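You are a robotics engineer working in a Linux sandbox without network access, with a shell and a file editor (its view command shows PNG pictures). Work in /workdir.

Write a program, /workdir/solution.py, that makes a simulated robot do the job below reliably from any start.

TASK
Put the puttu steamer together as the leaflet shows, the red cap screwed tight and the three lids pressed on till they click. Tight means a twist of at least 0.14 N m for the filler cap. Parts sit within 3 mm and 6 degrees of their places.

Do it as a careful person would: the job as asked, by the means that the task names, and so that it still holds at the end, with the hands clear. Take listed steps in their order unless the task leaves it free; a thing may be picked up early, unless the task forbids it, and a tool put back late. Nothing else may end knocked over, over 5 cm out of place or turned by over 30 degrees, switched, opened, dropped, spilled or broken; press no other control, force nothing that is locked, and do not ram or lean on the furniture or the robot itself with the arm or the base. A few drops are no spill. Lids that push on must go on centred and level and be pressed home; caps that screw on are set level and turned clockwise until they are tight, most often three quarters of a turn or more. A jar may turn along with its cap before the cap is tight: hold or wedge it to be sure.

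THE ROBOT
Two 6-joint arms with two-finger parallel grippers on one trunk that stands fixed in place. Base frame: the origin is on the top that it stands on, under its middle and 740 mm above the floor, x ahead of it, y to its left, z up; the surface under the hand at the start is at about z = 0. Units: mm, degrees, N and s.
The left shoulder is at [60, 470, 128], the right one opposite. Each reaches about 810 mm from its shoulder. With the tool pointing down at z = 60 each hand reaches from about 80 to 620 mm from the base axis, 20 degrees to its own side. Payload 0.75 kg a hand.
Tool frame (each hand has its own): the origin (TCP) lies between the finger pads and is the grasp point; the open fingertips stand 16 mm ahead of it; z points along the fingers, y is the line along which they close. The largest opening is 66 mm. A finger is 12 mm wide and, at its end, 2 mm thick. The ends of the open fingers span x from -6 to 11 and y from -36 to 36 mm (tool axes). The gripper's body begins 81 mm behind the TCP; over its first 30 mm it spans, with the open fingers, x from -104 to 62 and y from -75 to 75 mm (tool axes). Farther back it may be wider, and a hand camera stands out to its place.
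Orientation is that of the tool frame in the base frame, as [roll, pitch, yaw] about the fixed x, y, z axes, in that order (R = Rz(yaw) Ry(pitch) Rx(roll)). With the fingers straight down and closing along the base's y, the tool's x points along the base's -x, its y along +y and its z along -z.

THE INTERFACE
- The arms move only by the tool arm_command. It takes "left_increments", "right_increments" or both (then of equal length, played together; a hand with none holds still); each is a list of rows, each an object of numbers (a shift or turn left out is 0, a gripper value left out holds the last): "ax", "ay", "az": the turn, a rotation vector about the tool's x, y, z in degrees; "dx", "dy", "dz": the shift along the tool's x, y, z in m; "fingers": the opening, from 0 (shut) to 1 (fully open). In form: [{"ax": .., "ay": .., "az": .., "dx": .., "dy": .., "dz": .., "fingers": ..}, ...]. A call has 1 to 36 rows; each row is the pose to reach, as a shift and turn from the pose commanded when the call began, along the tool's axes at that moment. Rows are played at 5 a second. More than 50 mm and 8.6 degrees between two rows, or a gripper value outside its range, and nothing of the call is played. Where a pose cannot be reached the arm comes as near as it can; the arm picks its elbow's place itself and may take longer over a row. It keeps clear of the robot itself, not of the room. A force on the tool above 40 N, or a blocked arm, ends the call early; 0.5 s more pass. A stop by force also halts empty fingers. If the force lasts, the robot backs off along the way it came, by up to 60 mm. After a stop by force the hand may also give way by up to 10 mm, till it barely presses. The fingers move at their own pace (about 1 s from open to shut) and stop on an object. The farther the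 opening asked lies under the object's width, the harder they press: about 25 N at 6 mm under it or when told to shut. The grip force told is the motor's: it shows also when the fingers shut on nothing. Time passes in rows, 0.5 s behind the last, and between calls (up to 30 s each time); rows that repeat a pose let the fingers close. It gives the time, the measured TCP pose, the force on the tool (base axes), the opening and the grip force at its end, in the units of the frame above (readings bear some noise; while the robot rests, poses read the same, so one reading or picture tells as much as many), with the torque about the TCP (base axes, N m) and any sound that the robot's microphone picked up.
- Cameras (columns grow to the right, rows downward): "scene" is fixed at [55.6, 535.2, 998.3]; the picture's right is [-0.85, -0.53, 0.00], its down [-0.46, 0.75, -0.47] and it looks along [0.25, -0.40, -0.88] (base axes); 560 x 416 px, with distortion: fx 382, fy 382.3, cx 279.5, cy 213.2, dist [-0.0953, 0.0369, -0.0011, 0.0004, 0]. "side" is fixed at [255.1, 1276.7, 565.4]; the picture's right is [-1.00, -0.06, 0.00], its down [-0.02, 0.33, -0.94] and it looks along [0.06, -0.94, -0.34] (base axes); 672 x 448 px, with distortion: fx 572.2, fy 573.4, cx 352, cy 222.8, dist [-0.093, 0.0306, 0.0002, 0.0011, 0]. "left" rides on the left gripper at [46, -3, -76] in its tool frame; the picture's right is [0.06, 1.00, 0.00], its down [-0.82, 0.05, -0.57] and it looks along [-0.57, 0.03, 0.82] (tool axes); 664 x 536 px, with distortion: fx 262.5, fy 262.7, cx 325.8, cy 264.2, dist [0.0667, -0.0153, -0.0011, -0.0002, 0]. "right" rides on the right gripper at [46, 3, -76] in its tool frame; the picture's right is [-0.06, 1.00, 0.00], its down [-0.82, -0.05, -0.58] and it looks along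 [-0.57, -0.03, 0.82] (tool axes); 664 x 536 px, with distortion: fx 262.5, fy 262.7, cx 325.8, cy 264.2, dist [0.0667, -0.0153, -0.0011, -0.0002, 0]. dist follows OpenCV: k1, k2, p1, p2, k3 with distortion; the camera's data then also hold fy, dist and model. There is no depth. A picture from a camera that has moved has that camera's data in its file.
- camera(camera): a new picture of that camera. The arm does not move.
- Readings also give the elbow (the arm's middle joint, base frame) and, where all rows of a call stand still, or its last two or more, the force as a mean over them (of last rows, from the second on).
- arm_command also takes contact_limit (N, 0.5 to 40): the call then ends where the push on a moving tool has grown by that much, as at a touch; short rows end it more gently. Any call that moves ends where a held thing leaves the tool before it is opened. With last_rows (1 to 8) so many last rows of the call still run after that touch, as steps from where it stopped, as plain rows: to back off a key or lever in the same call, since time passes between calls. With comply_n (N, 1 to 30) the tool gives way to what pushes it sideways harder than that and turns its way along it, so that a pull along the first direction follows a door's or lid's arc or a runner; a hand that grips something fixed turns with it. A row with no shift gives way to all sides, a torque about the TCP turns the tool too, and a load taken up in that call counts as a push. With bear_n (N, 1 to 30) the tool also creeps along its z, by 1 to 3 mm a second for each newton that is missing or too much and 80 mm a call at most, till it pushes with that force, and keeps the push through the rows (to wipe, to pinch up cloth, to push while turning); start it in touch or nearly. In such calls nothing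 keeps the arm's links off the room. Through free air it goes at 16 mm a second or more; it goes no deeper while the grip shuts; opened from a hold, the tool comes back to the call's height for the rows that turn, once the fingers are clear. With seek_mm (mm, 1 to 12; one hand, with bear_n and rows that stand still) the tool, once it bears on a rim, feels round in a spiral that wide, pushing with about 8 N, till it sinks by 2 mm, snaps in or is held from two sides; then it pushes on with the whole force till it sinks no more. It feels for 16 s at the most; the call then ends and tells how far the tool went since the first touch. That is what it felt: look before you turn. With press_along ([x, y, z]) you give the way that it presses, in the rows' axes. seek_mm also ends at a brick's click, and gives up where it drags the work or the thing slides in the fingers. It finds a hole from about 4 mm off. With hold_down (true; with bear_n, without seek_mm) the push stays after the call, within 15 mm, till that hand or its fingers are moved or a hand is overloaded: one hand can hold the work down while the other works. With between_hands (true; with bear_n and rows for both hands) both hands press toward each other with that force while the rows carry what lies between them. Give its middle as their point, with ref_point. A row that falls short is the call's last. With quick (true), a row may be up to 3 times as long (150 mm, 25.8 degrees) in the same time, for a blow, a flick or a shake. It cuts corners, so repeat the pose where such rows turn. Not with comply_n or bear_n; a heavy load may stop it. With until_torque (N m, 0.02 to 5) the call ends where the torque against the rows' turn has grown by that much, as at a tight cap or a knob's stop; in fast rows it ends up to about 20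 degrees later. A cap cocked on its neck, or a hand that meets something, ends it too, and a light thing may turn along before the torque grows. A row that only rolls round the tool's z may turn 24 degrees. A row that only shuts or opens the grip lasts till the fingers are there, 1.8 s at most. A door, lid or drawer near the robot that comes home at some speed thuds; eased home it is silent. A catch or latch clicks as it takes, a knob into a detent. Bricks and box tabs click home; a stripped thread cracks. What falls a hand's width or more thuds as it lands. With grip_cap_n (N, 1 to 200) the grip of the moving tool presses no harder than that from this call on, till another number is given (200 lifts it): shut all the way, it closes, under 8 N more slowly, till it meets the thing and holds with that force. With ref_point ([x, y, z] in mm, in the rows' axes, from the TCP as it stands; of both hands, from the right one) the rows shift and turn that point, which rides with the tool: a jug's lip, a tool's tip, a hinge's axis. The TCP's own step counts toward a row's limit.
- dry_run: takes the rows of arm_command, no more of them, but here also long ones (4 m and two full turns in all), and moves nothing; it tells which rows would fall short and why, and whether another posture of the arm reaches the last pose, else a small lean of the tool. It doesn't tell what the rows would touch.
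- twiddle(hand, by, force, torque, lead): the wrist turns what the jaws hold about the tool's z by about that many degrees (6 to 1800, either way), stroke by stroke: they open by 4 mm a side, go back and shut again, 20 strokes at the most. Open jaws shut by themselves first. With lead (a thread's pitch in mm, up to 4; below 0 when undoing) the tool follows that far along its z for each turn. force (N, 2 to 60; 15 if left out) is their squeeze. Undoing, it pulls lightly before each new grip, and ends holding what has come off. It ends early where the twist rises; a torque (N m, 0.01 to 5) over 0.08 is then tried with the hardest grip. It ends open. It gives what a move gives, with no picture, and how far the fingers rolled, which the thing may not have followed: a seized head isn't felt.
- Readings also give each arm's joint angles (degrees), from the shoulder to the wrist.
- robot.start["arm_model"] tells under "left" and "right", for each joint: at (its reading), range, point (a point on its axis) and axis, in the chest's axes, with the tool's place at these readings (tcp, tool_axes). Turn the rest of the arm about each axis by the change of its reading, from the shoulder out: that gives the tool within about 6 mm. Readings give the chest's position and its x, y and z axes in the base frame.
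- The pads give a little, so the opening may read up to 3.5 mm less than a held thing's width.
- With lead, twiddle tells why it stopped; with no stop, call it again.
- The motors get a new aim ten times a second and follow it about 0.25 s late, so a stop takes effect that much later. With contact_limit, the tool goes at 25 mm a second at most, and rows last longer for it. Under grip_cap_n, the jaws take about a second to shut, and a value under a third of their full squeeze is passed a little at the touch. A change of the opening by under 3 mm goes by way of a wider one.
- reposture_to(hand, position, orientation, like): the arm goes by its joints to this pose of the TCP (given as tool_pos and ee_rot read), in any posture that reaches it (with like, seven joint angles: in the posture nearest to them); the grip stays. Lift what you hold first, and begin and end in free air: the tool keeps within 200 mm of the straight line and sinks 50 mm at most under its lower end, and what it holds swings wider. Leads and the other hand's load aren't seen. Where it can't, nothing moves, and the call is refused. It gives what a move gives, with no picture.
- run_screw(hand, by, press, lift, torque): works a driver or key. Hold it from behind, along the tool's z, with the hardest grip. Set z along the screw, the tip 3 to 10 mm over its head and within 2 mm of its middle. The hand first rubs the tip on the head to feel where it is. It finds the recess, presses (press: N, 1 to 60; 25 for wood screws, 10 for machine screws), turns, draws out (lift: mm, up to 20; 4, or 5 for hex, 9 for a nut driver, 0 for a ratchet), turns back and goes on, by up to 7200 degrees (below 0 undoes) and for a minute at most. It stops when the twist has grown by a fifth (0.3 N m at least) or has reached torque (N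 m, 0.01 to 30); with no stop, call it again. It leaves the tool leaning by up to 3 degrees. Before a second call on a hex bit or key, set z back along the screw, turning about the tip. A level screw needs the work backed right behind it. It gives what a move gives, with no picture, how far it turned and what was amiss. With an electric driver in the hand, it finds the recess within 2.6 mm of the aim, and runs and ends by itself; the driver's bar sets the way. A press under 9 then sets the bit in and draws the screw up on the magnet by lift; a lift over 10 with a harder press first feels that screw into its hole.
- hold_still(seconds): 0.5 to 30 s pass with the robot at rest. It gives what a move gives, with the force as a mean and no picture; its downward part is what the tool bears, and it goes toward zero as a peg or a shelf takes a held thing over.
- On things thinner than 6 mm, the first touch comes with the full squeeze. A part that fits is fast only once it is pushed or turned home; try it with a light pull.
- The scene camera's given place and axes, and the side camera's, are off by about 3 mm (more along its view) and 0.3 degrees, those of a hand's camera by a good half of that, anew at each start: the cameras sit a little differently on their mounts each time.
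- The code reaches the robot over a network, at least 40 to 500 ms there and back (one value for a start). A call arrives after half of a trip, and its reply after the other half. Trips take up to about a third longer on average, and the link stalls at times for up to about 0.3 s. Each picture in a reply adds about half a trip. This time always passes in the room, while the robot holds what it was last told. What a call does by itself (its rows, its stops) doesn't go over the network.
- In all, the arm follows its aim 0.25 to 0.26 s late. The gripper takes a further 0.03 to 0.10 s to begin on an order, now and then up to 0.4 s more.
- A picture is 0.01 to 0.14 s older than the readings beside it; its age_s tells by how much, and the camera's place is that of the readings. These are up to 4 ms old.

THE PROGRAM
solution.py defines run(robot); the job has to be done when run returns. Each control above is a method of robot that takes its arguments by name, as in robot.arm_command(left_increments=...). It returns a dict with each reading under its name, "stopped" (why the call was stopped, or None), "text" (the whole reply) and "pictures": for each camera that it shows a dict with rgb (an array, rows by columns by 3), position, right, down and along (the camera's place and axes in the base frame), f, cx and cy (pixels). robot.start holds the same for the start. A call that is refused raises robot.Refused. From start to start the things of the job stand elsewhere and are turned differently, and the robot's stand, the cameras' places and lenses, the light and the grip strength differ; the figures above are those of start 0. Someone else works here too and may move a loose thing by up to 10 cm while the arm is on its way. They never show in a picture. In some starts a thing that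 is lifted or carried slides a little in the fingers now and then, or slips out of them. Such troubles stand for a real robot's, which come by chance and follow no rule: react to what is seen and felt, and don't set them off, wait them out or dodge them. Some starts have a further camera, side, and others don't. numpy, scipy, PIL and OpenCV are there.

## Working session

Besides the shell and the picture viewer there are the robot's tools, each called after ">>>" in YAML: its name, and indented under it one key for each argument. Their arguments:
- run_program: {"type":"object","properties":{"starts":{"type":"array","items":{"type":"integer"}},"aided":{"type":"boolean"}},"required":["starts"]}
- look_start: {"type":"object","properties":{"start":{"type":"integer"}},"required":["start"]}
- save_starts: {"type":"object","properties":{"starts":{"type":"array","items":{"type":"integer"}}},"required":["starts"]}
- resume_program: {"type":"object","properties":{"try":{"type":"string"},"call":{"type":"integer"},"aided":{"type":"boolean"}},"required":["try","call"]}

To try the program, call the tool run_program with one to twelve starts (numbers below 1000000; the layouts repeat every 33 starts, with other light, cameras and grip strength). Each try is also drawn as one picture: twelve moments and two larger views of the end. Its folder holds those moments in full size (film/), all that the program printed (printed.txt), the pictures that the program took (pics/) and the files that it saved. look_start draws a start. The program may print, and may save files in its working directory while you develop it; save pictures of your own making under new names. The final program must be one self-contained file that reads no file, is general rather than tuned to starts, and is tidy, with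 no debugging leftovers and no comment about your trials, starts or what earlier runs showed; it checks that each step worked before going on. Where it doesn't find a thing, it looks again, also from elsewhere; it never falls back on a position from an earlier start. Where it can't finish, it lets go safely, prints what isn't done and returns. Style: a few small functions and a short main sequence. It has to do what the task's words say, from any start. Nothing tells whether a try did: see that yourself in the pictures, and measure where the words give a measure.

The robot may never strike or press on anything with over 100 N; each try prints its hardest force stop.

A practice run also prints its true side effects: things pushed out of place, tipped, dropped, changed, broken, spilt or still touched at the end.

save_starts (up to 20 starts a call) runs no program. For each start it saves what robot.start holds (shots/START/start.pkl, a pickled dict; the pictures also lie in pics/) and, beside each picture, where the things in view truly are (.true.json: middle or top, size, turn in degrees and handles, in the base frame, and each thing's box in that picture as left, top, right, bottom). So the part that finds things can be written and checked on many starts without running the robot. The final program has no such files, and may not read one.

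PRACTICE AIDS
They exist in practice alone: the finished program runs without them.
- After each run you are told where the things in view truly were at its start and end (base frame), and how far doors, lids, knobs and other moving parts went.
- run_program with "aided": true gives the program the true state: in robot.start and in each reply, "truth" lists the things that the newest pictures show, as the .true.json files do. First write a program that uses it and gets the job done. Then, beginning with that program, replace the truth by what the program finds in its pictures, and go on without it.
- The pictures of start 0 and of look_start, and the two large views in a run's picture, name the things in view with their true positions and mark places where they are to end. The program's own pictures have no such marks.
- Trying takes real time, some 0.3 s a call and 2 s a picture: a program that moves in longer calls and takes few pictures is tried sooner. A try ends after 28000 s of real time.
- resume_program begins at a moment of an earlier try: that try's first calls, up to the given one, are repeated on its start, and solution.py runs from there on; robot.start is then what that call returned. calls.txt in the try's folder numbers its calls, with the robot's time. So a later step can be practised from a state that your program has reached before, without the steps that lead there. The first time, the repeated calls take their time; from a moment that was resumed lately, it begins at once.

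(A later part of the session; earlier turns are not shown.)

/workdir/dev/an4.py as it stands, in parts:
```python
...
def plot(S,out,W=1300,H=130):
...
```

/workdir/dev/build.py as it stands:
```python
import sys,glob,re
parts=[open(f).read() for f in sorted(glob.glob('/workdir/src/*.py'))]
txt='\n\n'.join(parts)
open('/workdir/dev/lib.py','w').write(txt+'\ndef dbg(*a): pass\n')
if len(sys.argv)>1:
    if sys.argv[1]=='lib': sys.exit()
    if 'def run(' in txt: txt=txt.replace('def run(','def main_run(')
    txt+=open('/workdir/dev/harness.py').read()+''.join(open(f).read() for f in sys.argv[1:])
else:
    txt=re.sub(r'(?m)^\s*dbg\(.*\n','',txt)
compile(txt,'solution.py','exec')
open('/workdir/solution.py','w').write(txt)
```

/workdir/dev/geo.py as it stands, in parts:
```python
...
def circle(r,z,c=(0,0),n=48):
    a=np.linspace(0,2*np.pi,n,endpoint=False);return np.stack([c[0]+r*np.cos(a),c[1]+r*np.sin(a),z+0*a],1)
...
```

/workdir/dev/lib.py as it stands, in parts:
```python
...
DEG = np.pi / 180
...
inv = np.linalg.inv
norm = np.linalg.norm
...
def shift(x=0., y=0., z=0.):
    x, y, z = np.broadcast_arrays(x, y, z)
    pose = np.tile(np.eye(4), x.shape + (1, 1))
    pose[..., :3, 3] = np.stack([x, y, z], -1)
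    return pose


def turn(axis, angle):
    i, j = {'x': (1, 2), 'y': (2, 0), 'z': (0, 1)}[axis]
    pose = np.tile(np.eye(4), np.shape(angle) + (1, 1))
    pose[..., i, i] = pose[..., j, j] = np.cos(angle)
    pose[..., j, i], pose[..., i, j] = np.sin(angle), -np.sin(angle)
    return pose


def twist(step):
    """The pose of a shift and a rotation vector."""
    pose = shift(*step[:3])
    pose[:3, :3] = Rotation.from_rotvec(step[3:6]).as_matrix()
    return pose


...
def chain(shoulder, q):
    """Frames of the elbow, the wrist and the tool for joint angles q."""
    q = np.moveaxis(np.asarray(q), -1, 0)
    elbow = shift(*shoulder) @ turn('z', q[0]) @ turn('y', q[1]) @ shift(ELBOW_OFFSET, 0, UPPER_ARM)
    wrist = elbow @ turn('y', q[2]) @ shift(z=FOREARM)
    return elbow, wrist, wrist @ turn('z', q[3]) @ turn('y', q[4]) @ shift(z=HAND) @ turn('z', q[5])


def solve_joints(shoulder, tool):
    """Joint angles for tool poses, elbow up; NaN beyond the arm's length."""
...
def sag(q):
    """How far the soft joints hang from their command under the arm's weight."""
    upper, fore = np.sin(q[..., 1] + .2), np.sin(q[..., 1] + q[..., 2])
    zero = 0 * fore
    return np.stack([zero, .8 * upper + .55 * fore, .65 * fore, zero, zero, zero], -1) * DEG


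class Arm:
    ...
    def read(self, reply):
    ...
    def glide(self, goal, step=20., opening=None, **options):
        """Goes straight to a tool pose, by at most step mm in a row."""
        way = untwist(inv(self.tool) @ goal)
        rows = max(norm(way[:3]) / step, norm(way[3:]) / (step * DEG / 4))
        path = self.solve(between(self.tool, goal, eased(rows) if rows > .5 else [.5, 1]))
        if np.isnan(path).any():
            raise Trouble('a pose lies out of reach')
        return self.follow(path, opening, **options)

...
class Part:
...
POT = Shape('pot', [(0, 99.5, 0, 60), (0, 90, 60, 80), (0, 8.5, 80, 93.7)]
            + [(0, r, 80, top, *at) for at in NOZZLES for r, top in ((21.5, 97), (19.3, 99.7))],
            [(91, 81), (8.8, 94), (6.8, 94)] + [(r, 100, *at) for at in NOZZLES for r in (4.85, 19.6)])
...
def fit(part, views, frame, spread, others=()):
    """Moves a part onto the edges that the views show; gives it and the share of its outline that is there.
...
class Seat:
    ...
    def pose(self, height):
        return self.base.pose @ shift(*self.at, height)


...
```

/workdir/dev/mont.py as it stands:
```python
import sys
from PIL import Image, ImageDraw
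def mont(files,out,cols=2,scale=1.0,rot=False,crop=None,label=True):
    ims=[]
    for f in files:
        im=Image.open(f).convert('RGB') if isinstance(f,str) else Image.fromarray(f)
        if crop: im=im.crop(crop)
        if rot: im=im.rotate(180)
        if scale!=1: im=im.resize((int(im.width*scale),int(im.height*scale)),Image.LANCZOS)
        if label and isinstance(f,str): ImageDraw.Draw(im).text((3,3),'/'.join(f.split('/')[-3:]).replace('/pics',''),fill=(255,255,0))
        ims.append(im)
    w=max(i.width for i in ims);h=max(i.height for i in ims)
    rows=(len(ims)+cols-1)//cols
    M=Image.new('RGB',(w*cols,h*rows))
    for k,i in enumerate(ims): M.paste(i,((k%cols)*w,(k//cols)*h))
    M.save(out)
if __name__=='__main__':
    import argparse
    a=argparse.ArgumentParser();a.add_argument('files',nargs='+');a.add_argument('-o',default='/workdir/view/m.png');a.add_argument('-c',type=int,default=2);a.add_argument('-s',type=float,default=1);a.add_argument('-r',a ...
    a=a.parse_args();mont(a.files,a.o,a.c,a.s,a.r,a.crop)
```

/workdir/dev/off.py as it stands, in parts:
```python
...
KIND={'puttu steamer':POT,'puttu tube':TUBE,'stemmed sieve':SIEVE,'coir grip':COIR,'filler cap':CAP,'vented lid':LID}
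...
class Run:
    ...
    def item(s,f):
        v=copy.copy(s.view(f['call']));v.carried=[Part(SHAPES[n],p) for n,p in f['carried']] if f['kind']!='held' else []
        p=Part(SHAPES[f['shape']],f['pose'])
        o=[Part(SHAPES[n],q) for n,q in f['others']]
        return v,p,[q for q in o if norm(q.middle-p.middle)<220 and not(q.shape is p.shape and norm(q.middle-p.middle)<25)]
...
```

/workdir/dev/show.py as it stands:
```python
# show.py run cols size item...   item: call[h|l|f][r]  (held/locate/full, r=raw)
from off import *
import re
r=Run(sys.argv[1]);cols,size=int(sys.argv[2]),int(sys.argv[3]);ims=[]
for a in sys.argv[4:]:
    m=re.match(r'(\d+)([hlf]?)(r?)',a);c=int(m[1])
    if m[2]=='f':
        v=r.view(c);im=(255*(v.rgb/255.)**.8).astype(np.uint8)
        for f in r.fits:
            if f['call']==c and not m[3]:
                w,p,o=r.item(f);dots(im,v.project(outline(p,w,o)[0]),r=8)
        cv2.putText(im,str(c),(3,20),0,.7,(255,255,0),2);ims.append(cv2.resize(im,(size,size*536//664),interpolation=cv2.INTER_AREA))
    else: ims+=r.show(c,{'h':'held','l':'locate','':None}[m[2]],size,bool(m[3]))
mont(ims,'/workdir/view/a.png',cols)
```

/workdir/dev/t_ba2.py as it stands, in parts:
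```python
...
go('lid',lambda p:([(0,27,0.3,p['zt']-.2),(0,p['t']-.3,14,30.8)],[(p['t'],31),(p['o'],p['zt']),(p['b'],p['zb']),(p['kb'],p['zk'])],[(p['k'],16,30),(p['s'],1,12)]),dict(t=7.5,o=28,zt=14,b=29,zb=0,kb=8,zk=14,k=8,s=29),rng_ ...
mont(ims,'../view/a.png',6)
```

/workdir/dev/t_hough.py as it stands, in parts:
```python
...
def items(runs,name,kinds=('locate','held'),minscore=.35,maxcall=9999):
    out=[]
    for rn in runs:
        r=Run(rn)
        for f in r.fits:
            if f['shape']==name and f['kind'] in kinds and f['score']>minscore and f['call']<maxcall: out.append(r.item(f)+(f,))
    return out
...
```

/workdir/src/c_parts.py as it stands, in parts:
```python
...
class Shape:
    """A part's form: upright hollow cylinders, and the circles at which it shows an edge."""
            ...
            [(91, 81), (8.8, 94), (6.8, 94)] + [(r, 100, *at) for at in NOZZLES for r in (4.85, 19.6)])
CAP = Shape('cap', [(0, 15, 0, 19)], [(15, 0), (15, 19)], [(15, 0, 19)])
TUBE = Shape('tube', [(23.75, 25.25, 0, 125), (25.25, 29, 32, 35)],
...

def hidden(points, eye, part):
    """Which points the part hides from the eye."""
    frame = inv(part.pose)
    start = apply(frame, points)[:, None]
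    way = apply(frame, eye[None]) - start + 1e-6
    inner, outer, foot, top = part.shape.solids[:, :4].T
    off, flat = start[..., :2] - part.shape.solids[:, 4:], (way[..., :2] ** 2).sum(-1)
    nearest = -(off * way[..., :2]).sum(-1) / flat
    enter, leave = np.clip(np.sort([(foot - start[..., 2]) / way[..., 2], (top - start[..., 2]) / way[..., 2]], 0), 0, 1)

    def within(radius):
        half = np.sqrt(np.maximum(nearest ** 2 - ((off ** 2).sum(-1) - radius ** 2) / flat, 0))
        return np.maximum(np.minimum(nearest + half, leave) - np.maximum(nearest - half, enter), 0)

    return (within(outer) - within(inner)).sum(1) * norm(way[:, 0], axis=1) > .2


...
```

View /workdir/view/a.png

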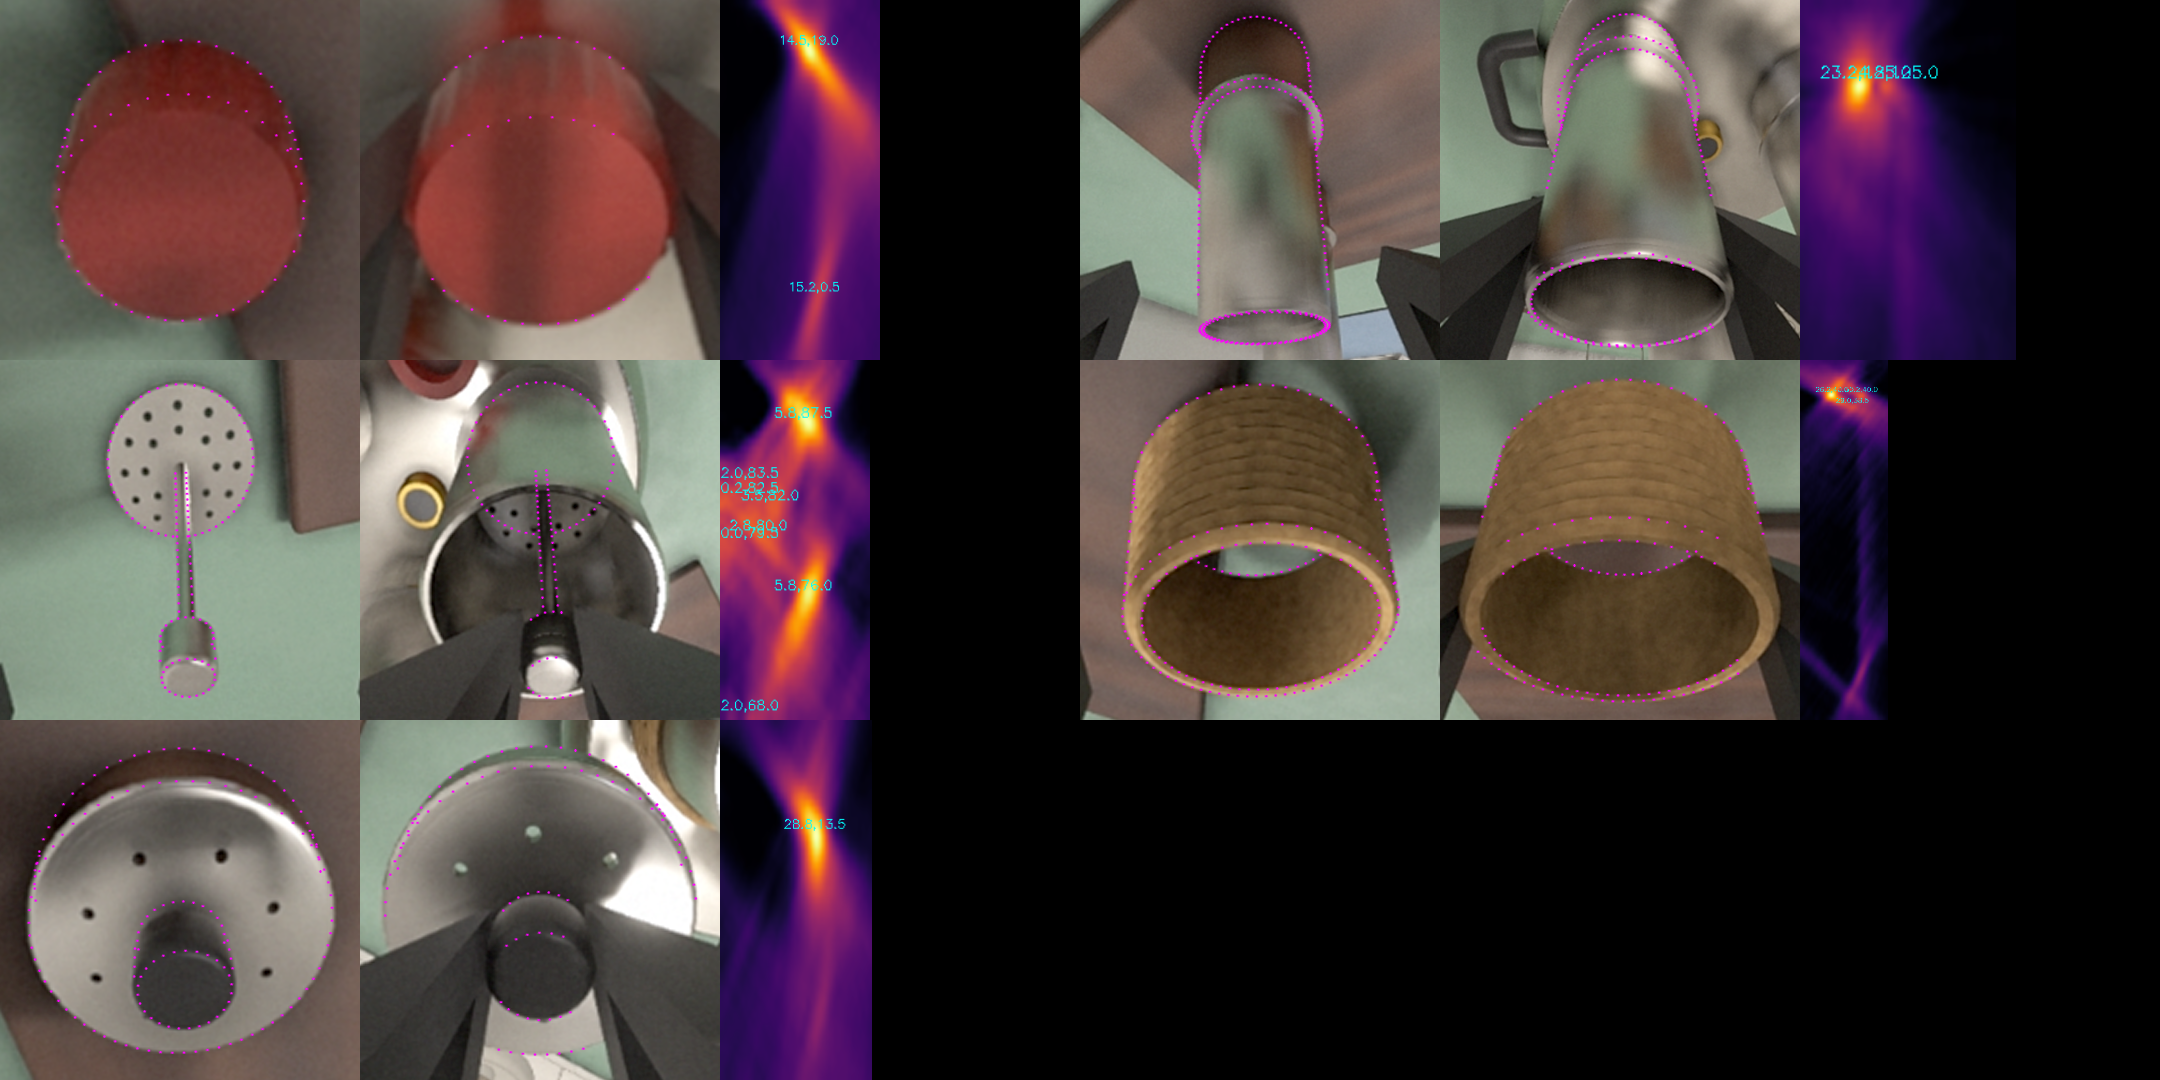

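```bash
cd /workdir; python3 - <<'E'
t=open('src/c_parts.py').read()
a=t.index('CAP = Shape');b=t.index('def hidden')
t=t[:a]+'''CAP = Shape('cap', [(0, 14.7, .3, 18.2), (0, 14, 18, 18.8)], [(14.3, 19), (14.95, .3)], [(15.05, 1, 17)])
TUBE = Shape('tube', [(23.5, 25, 0, 124.8), (25, 28.7, 33.2, 35.8)],
             [(23.3, 0), (25.3, .2), (29, 36), (25.25, 36), (23.3, 125), (24.75, 125)], [(25.3, 0, 32), (25.3, 37, 123)])
SIEVE = Shape('sieve', [(0, 21.3, 0, 1.3), (0, 1.3, 1.3, 76), (0, 5.4, 76, 87.8)],
              [(21.55, 1.5), (5.75, 76), (5.4, 88)], [(1.55, 2, 75), (5.75, 76, 88)])
COIR = Shape('coir grip', [(26.4, 29.8, 2, 39.6), (27.5, 29, 0, 2)], [(26.15, 3), (30.1, 2), (26.15, 40), (30.1, 39.6)], [(30.1, 1, 39)])
LID = Shape('lid', [(0, 28.4, 0, 13.6), (0, 8, 13.6, 30.8)], [(29, .4), (28.6, 13.8), (8.4, 15), (8, 31)], [(28.85, 0, 13), (8.55, 15, 31)])


'''+t[b:]
open('src/c_parts.py','w').write(t)
E
python3 dev/build.py lib; cd dev; cat > tr.py <<'E'
# tr.py run from to name...
from off import *
r=Run(sys.argv[1]);a,b=int(sys.argv[2]),int(sys.argv[3]);last=None
for i in range(a,min(b+1,len(r.calls))):
    n,k,x=r.calls[i]
    if n=='camera':
        print(i,'cam',[(t['name'].split()[-1],[int(c) for c in t['centre']],int(t['yaw']),t['tilt']) for t in x.get('truth') or [] if any(w in t['name'] for w in sys.argv[4:])])
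    else:
        s='left' if 'left_increments' in k or k.get('hand')=='left' else 'right'
        print(i,n[:7],s[0],len(k.get(s+'_increments',[])),{q:w for q,w in k.items() if 'incr' not in q and q not in('press_along','hand')},x[s+'_tool_pos'],x[s+'_ee_rot'],x[s+'_opening'],x[s+'_ft_force'],x[s+'_ft_torque'])
E
python3 tr.py 010_start1 59 81 cap 'u steamer'; python3 tr.py 010_start10 61 80 cap 'u steamer' | grep cam; python3 show.py 010_start1 4 450 61fr 64fr 66fr 71fr 76fr 81fr 86fr 100fr
```

```text
59 cam [('steamer', [367, -94, 50], -93, 0), ('cap', [365, -98, 126], -9, 8)]
60 arm_com r 7 {} [368.9, -92.2, 127.2] [174.9, 3.2, -141.3] 28.0 [-2.8, -1.8, 0.8] [0.0, -0.09, -0.06]
61 cam [('steamer', [367, -94, 50], -93, 0), ('cap', [366, -98, 119], -9, 8)]
62 arm_com r 7 {} [371.3, -94.4, 120.2] [175.7, 3.5, -141.3] 28.0 [-0.1, -0.9, 1.9] [-0.05, 0.07, 0.06]
63 arm_com r 5 {'bear_n': 6} [371.5, -93.6, 110.6] [175.6, 3.8, -141.5] 28.0 [0.7, 1.5, 12.1] [-0.2, 0.32, 0.07]
64 cam [('steamer', [367, -94, 50], -93, 0), ('cap', [369, -100, 103], -9, 8)]
65 arm_com r 21 {'bear_n': 6, 'until_torque': 0.22} [366.2, -94.5, 102.9] [178.3, -3.7, 99.5] 28.0 [-7.5, -9.6, 7.4] [0.23, -0.21, 0.14]
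66 cam [('steamer', [367, -95, 50], -93, 0), ('cap', [367, -95, 96], -128, 0)]
67 arm_com r 2 {} [366.1, -94.5, 97.3] [178.7, -3.4, 99.3] 40.0 [-2.7, -4.5, 2.0] [-0.08, 0.09, 0.05]
68 arm_com r 20 {} [366.6, -89.8, 99.7] [175.9, 6.0, -141.6] 39.8 [0.9, 3.5, 9.5] [-0.39, 0.12, -0.16]
69 arm_com r 2 {} [368.5, -90.9, 99.2] [175.9, 6.2, -141.7] 28.4 [-0.9, 1.6, 6.4] [-0.29, 0.08, -0.09]
70 arm_com r 21 {'bear_n': 6, 'until_torque': 0.22} [368.3, -90.4, 97.1] [178.0, -2.1, 98.6] 28.0 [-6.6, -7.6, 7.2] [0.16, -0.06, 0.11]
71 cam [('steamer', [369, -95, 50], -92, 0), ('cap', [369, -95, 96], 111, 0)]
72 arm_com r 2 {} [366.9, -90.7, 97.0] [178.4, -2.0, 98.5] 39.4 [-7.9, -6.7, 7.9] [0.03, -0.14, -0.09]
73 arm_com r 21 {} [363.2, -89.4, 99.7] [176.2, 7.6, -141.7] 39.6 [-2.7, 2.7, 13.6] [-0.49, 0.17, -0.23]
74 arm_com r 2 {} [367.2, -92.5, 99.6] [176.4, 7.7, -141.8] 28.4 [-3.5, 0.2, 13.4] [-0.32, 0.13, -0.08]
75 arm_com r 21 {'bear_n': 6, 'until_torque': 0.22} [369.0, -87.3, 97.3] [178.1, -1.2, 98.9] 28.0 [-5.4, -4.2, 7.8] [0.09, -0.25, 0.11]
76 cam [('steamer', [371, -94, 50], -89, 0), ('cap', [371, -94, 95], -7, 0)]
77 arm_com r 2 {} [368.9, -86.8, 97.3] [178.1, -1.3, 98.8] 40.0 [1.0, 0.9, 0.4] [-0.12, -0.02, -0.05]
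78 arm_com r 20 {} [366.8, -96.2, 100.1] [176.5, 8.7, -143.0] 39.6 [-0.5, 2.3, 13.1] [-0.39, 0.1, -0.13]
79 arm_com r 2 {} [369.5, -99.1, 99.8] [176.5, 8.8, -142.7] 28.0 [-0.8, 0.1, 12.7] [-0.36, -0.02, -0.04]
80 arm_com r 21 {'bear_n': 6, 'until_torque': 0.22} [373.6, -88.9, 97.8] [178.5, 0.7, 97.8] 27.4 [-5.3, -3.6, 8.9] [0.13, -0.42, 0.11]
81 cam [('steamer', [375, -99, 50], -77, 0), ('cap', [375, -99, 95], -117, 0)]
61 cam [('steamer', [312, 7, 50], -89, 0), ('cap', [310, -2, 112], 105, 1)]
64 cam [('steamer', [312, 7, 50], -89, 0), ('cap', [314, -3, 103], 104, 2)]
66 cam [('steamer', [312, 6, 50], -89, 0), ('cap', [312, 6, 96], -15, 0)]
71 cam [('steamer', [313, 1, 50], -84, 0), ('cap', [313, 1, 96], -128, 0)]
76 cam [('steamer', [311, 3, 50], -64, 0), ('cap', [311, 3, 96], -142, 0)]
80 cam [('steamer', [311, 3, 50], -64, 0), ('cap', [311, 3, 96], -142, 0)]
```

View /workdir/view/a.png

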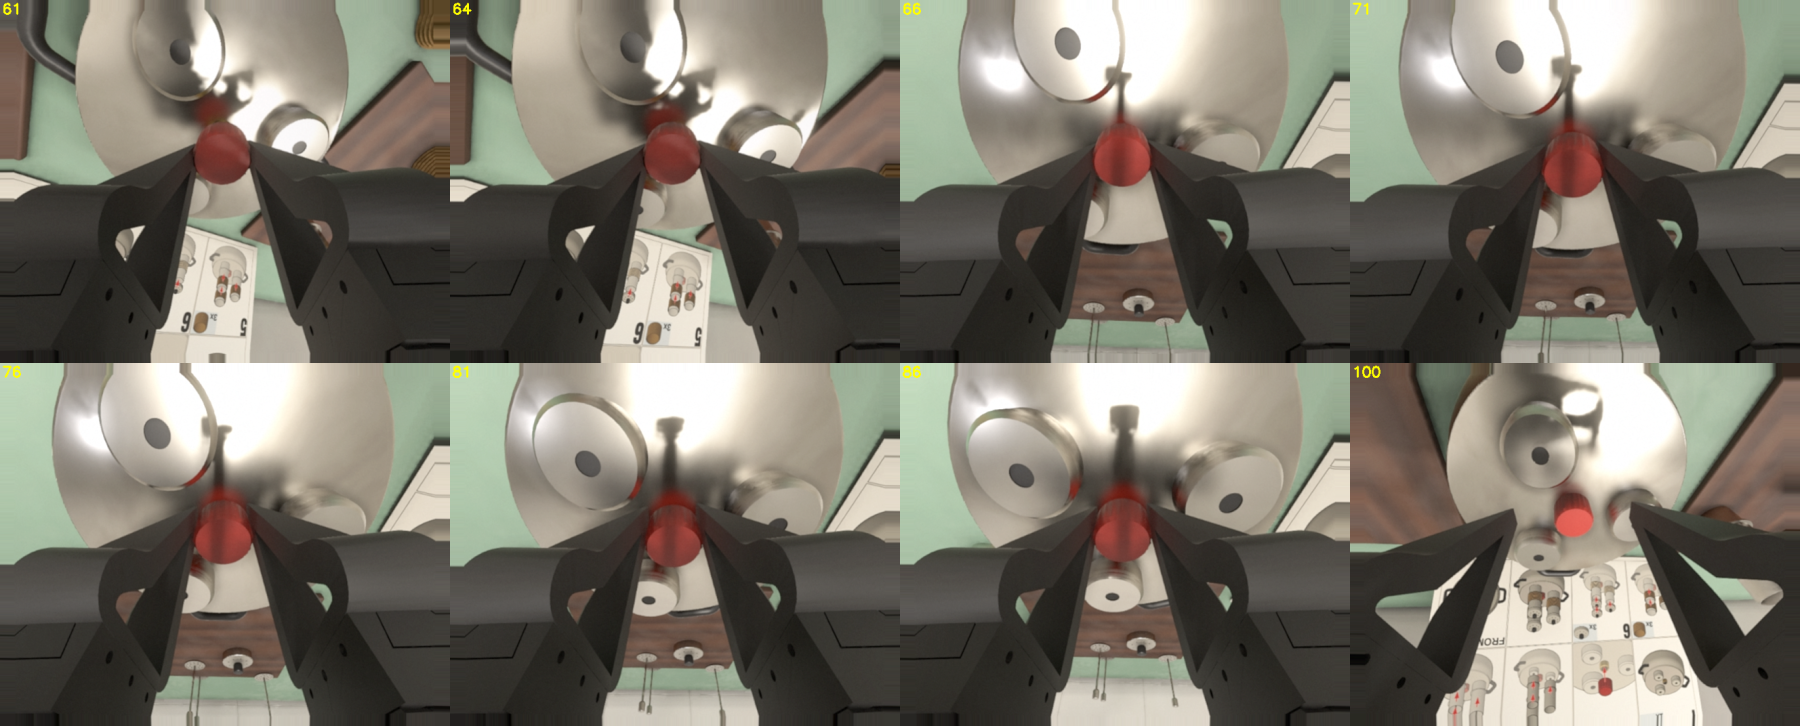

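```bash
cd /workdir/dev; cat > t_eval.py <<'E'
from off import *
NAME={v.name:k for k,v in KIND.items()}
def tru(v,p):
    c=[t for t in v.truth or [] if t['name']==NAME[p.shape.name]]
    return min(c,key=lambda t:norm(p.middle-t['centre'])) if c else None
def tilt(p): return np.arccos(min(1,p.pose[2,2]))/DEG
if __name__=='__main__':
  for rn in sys.argv[1:]:
    r=Run(rn);H={};vs=[];lastc=0
    for f in r.fits:
        v,p,o=r.item(f);t=tru(v,p)
        if t is None: continue
        if f['kind']=='held':
            q,sc=fit(p,[v],v.tool,np.array([1.5,1.5,1.5,1.5*DEG,4*DEG,1.5*DEG]),o);H={f['call']:(q,t,sc)}
        elif f['call'] in H:
            h,th,sh=H[f['call']];v.carried=[h]
            if f['call']-lastc>4: vs=[]
            vs.append(v);lastc=f['call']
            p=Part(p.shape,shift(*p.pose[:3,3])@turn('z',np.arctan2(p.pose[1,0],p.pose[0,0])))
            q,sc=fit(p,vs,shift(*p.middle),np.array([3,3,3,.3*DEG,.3*DEG,3*DEG] if p.shape is POT else [3,3,3,DEG,DEG,0]),o)
            if len(vs)==3: print(f['call'],h.shape.name[:4],'%.2f %.2f'%(sh,sc),'tilt %.1f/%d'%(tilt(h),th['tilt']),'rel err',((h.middle-q.middle)-(np.array(th['centre'])-t['centre'])).round(1),'held err',(h.middle-th['centre']).round(1),'in tool',(inv(v.tool)@h.pose@shift(z=20))[:3,3].round(1))
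E
python3 t_eval.py 010_start32 010_start1 010_start10
```

```text
61 cap 0.68 0.94 tilt 5.4/6 rel err [-0.2  0.8 -1. ] held err [-0.2  2.3  1.1] in tool [ 1.6  0.4 -2. ]
98 tube 0.85 0.94 tilt 2.8/3 rel err [ 0.2 -0.5  0. ] held err [-0.7  0.7  1.1] in tool [34.   0.3 35.6]
125 tube 0.87 0.91 tilt 2.0/2 rel err [0.5 1.  0.8] held err [1.2 4.1 3. ] in tool [22.4  0.8 57.9]
153 tube 0.83 0.93 tilt 1.2/1 rel err [0.3 0.1 1.6] held err [1.1 2.9 2.5] in tool [29.   0.1 76.5]
180 siev 0.96 0.85 tilt 1.0/2 rel err [0.  0.8 0.4] held err [0.  1.  2.1] in tool [24.9  0.1 63.6]
206 siev 0.89 0.80 tilt 0.5/2 rel err [-0.2 -0.5  2.8] held err [-0.1 -0.   4.6] in tool [11.9 -0.1 66. ]
232 siev 0.93 0.81 tilt 0.2/1 rel err [-0.2 -0.   2.6] held err [0.1 0.9 3.5] in tool [11.3  0.  65.5]
259 coir 0.90 0.88 tilt 0.3/1 rel err [ 0.3  1.1 -1.2] held err [0.1 1.  0.5] in tool [5.6 0.7 7.4]
286 coir 0.84 0.79 tilt 1.4/2 rel err [ 0.4 -0.3 -0.3] held err [1.1 2.6 1.3] in tool [ 7.5  1.3 10.2]
313 coir 0.79 0.81 tilt 2.4/3 rel err [ 0.2 -0.8 -1.5] held err [1.1 3.2 1. ] in tool [5.9 1.4 9. ]
342 lid 0.81 0.85 tilt 1.1/2 rel err [0.7 0.7 0.4] held err [0.8 0.9 2.6] in tool [ 1.3  0.3 10.6]
370 lid 0.70 0.72 tilt 0.8/1 rel err [-1.6  0.3 -1.6] held err [0.  1.6 0.4] in tool [-1.   0.4 11.9]
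396 lid 0.78 0.83 tilt 1.3/1 rel err [ 1.8  2.  -1.5] held err [1.8 3.  0.4] in tool [ 0.7  0.3 12.3]
61 cap 0.88 0.91 tilt 5.9/8 rel err [ 0.8  0.8 -2.4] held err [-0.8 -1.9 -1.8] in tool [3.4 0.2 1.6]
61 cap 0.86 0.90 tilt 4.6/1 rel err [ 0.7  0.9 -2.8] held err [ 4.8 -0.2 -0.8] in tool [ 5.2  0.9 -2.3]
```

```bash
cd /workdir/dev; python3 - <<'E'
from off import *
r=Run('010_start32');last={}
for i,(n,k,x) in enumerate(r.calls):
    for t in x.get('truth') or []:
        if t['name']=='puttu tube' and t['centre'][2]>140 and t['centre'][2]<150:
            key=(round(t['centre'][0]/40),round(t['centre'][1]/40));s=(t['centre'],t['tilt'])
            if last.get(key)!=s: print(i,n[:3],s,end=' | ')
            last[key]=s
E
python3 tr.py 010_start32 395 408 lid | cut -c1-250
```

```text
102 arm ([317.0, -128.0, 146.0], 4) | 104 arm ([319.0, -130.0, 145.0], 0) | 129 arm ([342.0, -44.0, 146.0], 5) | 131 arm ([342.0, -45.0, 146.0], 5) | 133 arm ([338.0, -41.0, 145.0], 0) | 157 arm ([253.0, -68.0, 145.0], 1) | 159 arm ([252.0, -69.0, 145.0], 0) | 184 arm ([339.0, -41.0, 145.0], 0) | 263 arm ([320.0, -128.0, 145.0], 2) | 265 arm ([319.0, -129.0, 145.0], 0) | 290 arm ([339.0, -42.0, 145.0], 1) | 291 cam ([340.0, -42.0, 145.0], 1) | 292 arm ([339.0, -42.0, 145.0], 0) | 315 arm ([252.0, -68.0, 145.0], 0) | 317 arm ([250.0, -67.0, 146.0], 3) | 317 arm ([339.0, -41.0, 145.0], 0) | 320 arm ([252.0, -69.0, 145.0], 0) | 344 arm ([338.0, -42.0, 145.0], 1) | 348 arm ([339.0, -41.0, 145.0], 0) | 350 arm ([339.0, -41.0, 145.0], 1) | 351 arm ([336.0, -44.0, 146.0], 3) | 352 arm ([339.0, -41.0, 145.0], 0) | 372 arm ([253.0, -68.0, 145.0], 0) | 374 arm ([252.0, -69.0, 145.0], 0) | 377 arm ([252.0, -70.0, 145.0], 2) | 378 arm ([251.0, -77.0, 147.0], 8) | 398 arm ([252.0, -76.0, 148.0], 7) |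 398 arm ([319.0, -129.0, 145.0], 1) | 400 arm ([252.0, -69.0, 145.0], 1) | 400 arm ([319.0, -129.0, 145.0], 0) | 401 cam ([253.0, -69.0, 145.0], 0) | 404 arm ([315.0, -123.0, 147.0], 8) | 395 arm_com r 9 {} [321.4, -127.6, 246.8] [-178.9, -1.0, -142.4] 16.2 [0.5, 1.8, 3.3] [-0.06, -0.02, -0.03]
396 cam [('lid', [250, -86, 213], 179, 8), ('lid', [339, -41, 211], 166, 0), ('lid', [319, -128, 228], -142, 1)]
397 arm_com r 6 {} [321.0, -127.7, 240.6] [-178.2, -1.5, -142.5] 16.2 [1.5, 1.1, 2.9] [-0.03, 0.03, 0.09]
398 arm_com r 8 {} [320.9, -127.3, 229.5] [-178.4, -1.8, -142.5] 16.2 [5.1, 6.6, 6.0] [0.07, 0.07, 0.03]
399 cam [('lid', [251, -84, 213], 179, 7), ('lid', [339, -41, 211], 166, 0), ('lid', [318, -128, 211], -142, 1)]
400 arm_com r 8 {'bear_n': 25} [321.6, -129.2, 228.8] [-179.2, 2.1, -142.7] 16.2 [0.7, 1.4, 30.1] [-0.17, 0.2, 0.07]
401 cam [('lid', [253, -69, 211], -179, 0), ('lid', [339, -41, 211], 166, 0), ('lid', [319, -129, 211], -142, 0)]
402 arm_com r 2 {} [323.4, -130.4, 228.5] [-179.4, 2.3, -143.0] 24.0 [-0.6, -1.3, 27.1] [0.2, 0.35, 0.09]
403 arm_com r 7 {} [323.4, -130.9, 228.6] [-178.6, -0.1, -143.2] 24.3 [-1.6, -3.9, 6.0] [0.19, 0.03, 0.04]
404 arm_com r 6 {} [321.7, -130.0, 234.4] [-177.9, -2.4, -143.1] 65.6 [-5.7, -7.7, -4.6] [0.04, -0.08, -0.01]
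405 cam [('lid', [253, -69, 211], -179, 0), ('lid', [339, -41, 211], 166, 0), ('lid', [310, -116, 213], -143, 8)]
406 arm_com l 5 {} [283.0, 462.3, 339.1] [-176.0, -0.1, -179.7] 65.9 [0.2, 0.9, 2.2] [0.02, 0.03, 0.01]
407 arm_com r 5 {} [305.7, -151.1, 240.2] [-177.0, -5.7, -143.2] 65.6 [7.0, 7.6, 3.9] [0.03, -0.01, 0.03]
408 arm_com r 16 {} [276.0, -471.5, 346.6] [-179.4, -0.3, 179.9] 65.6 [4.1, -0.1, 4.8] [0.05, 0.06, 0.02]
```

```bash
cd /workdir/dev; cat > an6.py <<'E'
from off import *
import matplotlib; matplotlib.use('Agg'); import matplotlib.pyplot as plt
def jac(sh,q):
    T=chain(sh,q)[2];J=[]
    for d in np.eye(6)*1e-5:
        U=chain(sh,q+d)[2];J.append(np.r_[(U[:3,3]-T[:3,3])/1e3,Rotation.from_matrix(U[:3,:3]@T[:3,:3].T).as_rotvec()]/1e-5)
    return np.array(J)
def series(rn,side):
    r=Run(rn);a=r.arms[side];a.read(r.calls[0][2]);cmd=chain(a.shoulder,a.motors-sag(a.motors))[2];out=[];prev=a.motors
    for i,(n,k,x) in enumerate(r.calls):
        if side+'_increments' not in k: continue
        a.read(x);row=k[side+'_increments'][-1];cmd=cmd@twist(np.array([row.get(c,0) for c in('dx','dy','dz','ax','ay','az')])*[1e3,1e3,1e3,DEG,DEG,DEG])
        bad=bool(x['stopped']) or 'bear_n' in k or 'out of reach' in x['text']
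        if bad: cmd=chain(a.shoulder,a.motors-sag(a.motors))[2]
        qc=solve_joints(a.shoulder,cmd);tau=jac(a.shoulder,a.motors)@np.r_[x[side+'_ft_force'],x[side+'_ft_torque']]
        out.append(dict(i=i,bad=bad,d=(qc-a.motors+sag(a.motors))/DEG,tau=-tau,q=a.motors,mv=(a.motors-prev)/DEG));prev=a.motors
    return out
if __name__=='__main__':
    fig,ax=plt.subplots(2,6,figsize=(20,7))
    for rn in sys.argv[1:]:
      for side in('left','right'):
        S=series(rn,side);P=[(b['d']-a['d'],b['tau']-a['tau']) for a,b in zip(S,S[1:]) if not b['bad'] and np.abs(b['mv']).max()<12]
        D,T=np.array(P).transpose(1,0,2) if len(P)>5 else (np.zeros((1,6)),np.ones((1,6)))
        c=(D*T).sum(0)/(T*T).sum(0);print(rn,side,len(P),'C deg/Nm',c,'res',(D-c*T).std(0))
        M=np.array([s['mv'] for s in S if not s['bad']]);U=np.array([s['tau'] for s in S if not s['bad']])
        print('    fwd',np.array([np.median(U[M[:,j]>.3,j]) for j in range(6)]),'back',np.array([np.median(U[M[:,j]<-.3,j]) for j in range(6)]))
        for j in range(6): ax[0,j].plot(T[:,j],D[:,j],'.',ms=3);ax[1,j].plot(np.arcsinh(M[:,j]*2),U[:,j],'.',ms=3)
    plt.tight_layout();plt.savefig('../view/a.png',dpi=85)
E
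python3 an6.py 010_start32 010_start1 010_start10 2>&1 | grep -v Warn
```

```text
Traceback (most recent call last):
  File "/workdir/dev/an6.py", line 2, in <module>
    import matplotlib; matplotlib.use('Agg'); import matplotlib.pyplot as plt
    ^^^^^^^^^^^^^^^^^
ModuleNotFoundError: No module named 'matplotlib'
```

View /workdir/view/a.png

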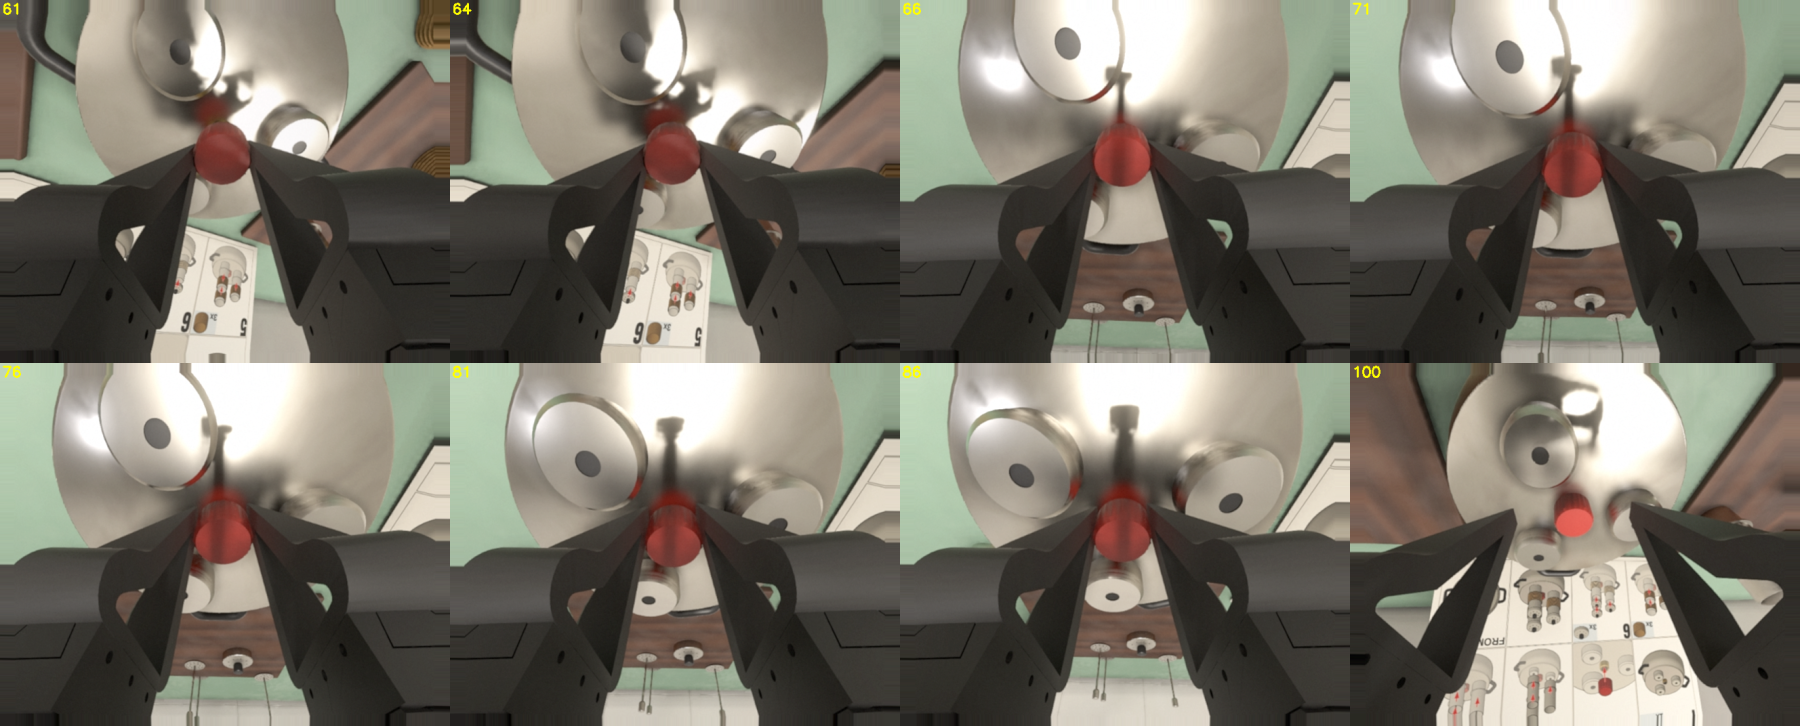

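```bash
cd /workdir/dev; cat >> off.py <<'E'
COL=[(220,0,0),(0,150,0),(0,0,220),(200,130,0),(150,0,150),(0,150,150),(90,90,90),(255,100,150)]
def plot(sets,title='',size=300,line=False):
    im=np.full((size,size,3),255,np.uint8);A=np.concatenate([np.c_[x,y] for x,y in sets]);A=A[np.isfinite(A).all(1)]
    lo,hi=np.percentile(A,.5,0),np.percentile(A,99.5,0);lo,hi=lo-.05*(hi-lo)-1e-9,hi+.05*(hi-lo)
    f=lambda p:np.int32(np.clip((np.nan_to_num(p)-lo)/(hi-lo)*[size,-size]+[0,size],-5,size+5))
    o=f(np.zeros(2));cv2.line(im,(int(o[0]),0),(int(o[0]),size),(200,)*3);cv2.line(im,(0,int(o[1])),(size,int(o[1])),(200,)*3)
    for k,(x,y) in enumerate(sets):
        P=f(np.c_[x,y])
        if line: cv2.polylines(im,[P],False,COL[k%8])
        for p in P: cv2.circle(im,tuple(map(int,p)),1,COL[k%8],-1)
    cv2.putText(im,'%s x%.2f..%.2f'%(title,lo[0],hi[0]),(2,12),0,.4,(0,0,0));cv2.putText(im,'y%.2f..%.2f'%(lo[1],hi[1]),(2,26),0,.4,(0,0,0));cv2.rectangle(im,(0,0),(size-1,size-1),(0,0,0))
    return im
E
python3 - <<'E'
t=open('an6.py').read()
t=t.replace("import matplotlib; matplotlib.use('Agg'); import matplotlib.pyplot as plt\n","").replace("fig,ax=plt.subplots(2,6,figsize=(20,7))","ax=[[] for _ in range(12)]")
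t=t.replace("ax[0,j].plot(T[:,j],D[:,j],'.',ms=3);ax[1,j].plot(np.arcsinh(M[:,j]*2),U[:,j],'.',ms=3)","ax[j].append((T[:,j],D[:,j]));ax[6+j].append((np.arcsinh(M[:,j]*2),U[:,j]))")
t=t.replace("plt.tight_layout();plt.savefig('../view/a.png',dpi=85)","mont([plot(a,str(j%6)) for j,a in enumerate(ax)],'../view/a.png',6)")
open('an6.py','w').write(t)
E
python3 an6.py 010_start32 010_start1 010_start10 2>&1 | grep -v Warn
```

```text
010_start32 left 54 C deg/Nm [0.28 0.06 0.17 0.28 0.01 2.14] res [0.31 0.78 0.53 0.27 0.39 0.35]
    fwd [ 0.21 -0.17  1.63 -0.13 -0.34  0.06] back [-0.18 -0.03 -2.11  0.1   0.4  -0.05]
010_start32 right 115 C deg/Nm [ 0.3   0.11  0.25 -0.06 -0.06  1.96] res [0.29 0.59 0.4  0.26 0.35 0.3 ]
    fwd [ 0.23 -0.1   1.61 -0.03 -0.68  0.04] back [-0.19 -0.11 -2.37  0.04  0.36 -0.03]
010_start1 left 0 C deg/Nm [0. 0. 0. 0. 0. 0.] res [0. 0. 0. 0. 0. 0.]
    fwd [ 0.08 -1.09  1.66 -0.08  0.92  0.09] back [ 0.18  0.02 -1.95  0.17 -1.81 -0.06]
010_start1 right 27 C deg/Nm [0.42 0.09 0.14 0.7  0.07 1.9 ] res [0.3  0.46 0.27 0.21 0.34 0.33]
    fwd [ 0.12 -0.54  1.74 -0.13 -0.43  0.05] back [-0.34 -0.08 -2.23  0.07 -0.01 -0.07]
010_start10 left 5 C deg/Nm [0. 0. 0. 0. 0. 0.] res [0. 0. 0. 0. 0. 0.]
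    fwd [ 0.14 -0.19  1.25  0.07 -0.25  0.05] back [ 0.25 -0.03 -1.91 -0.01  0.12 -0.08]
010_start10 right 16 C deg/Nm [ 0.71  0.25  0.15  0.32 -0.05  2.75] res [0.29 0.67 0.42 0.37 0.4  0.25]
    fwd [ 0.39 -0.02  1.37  0.02 -0.7   0.07] back [-0.31  0.08 -1.79  0.03 -0.13 -0.07]
```

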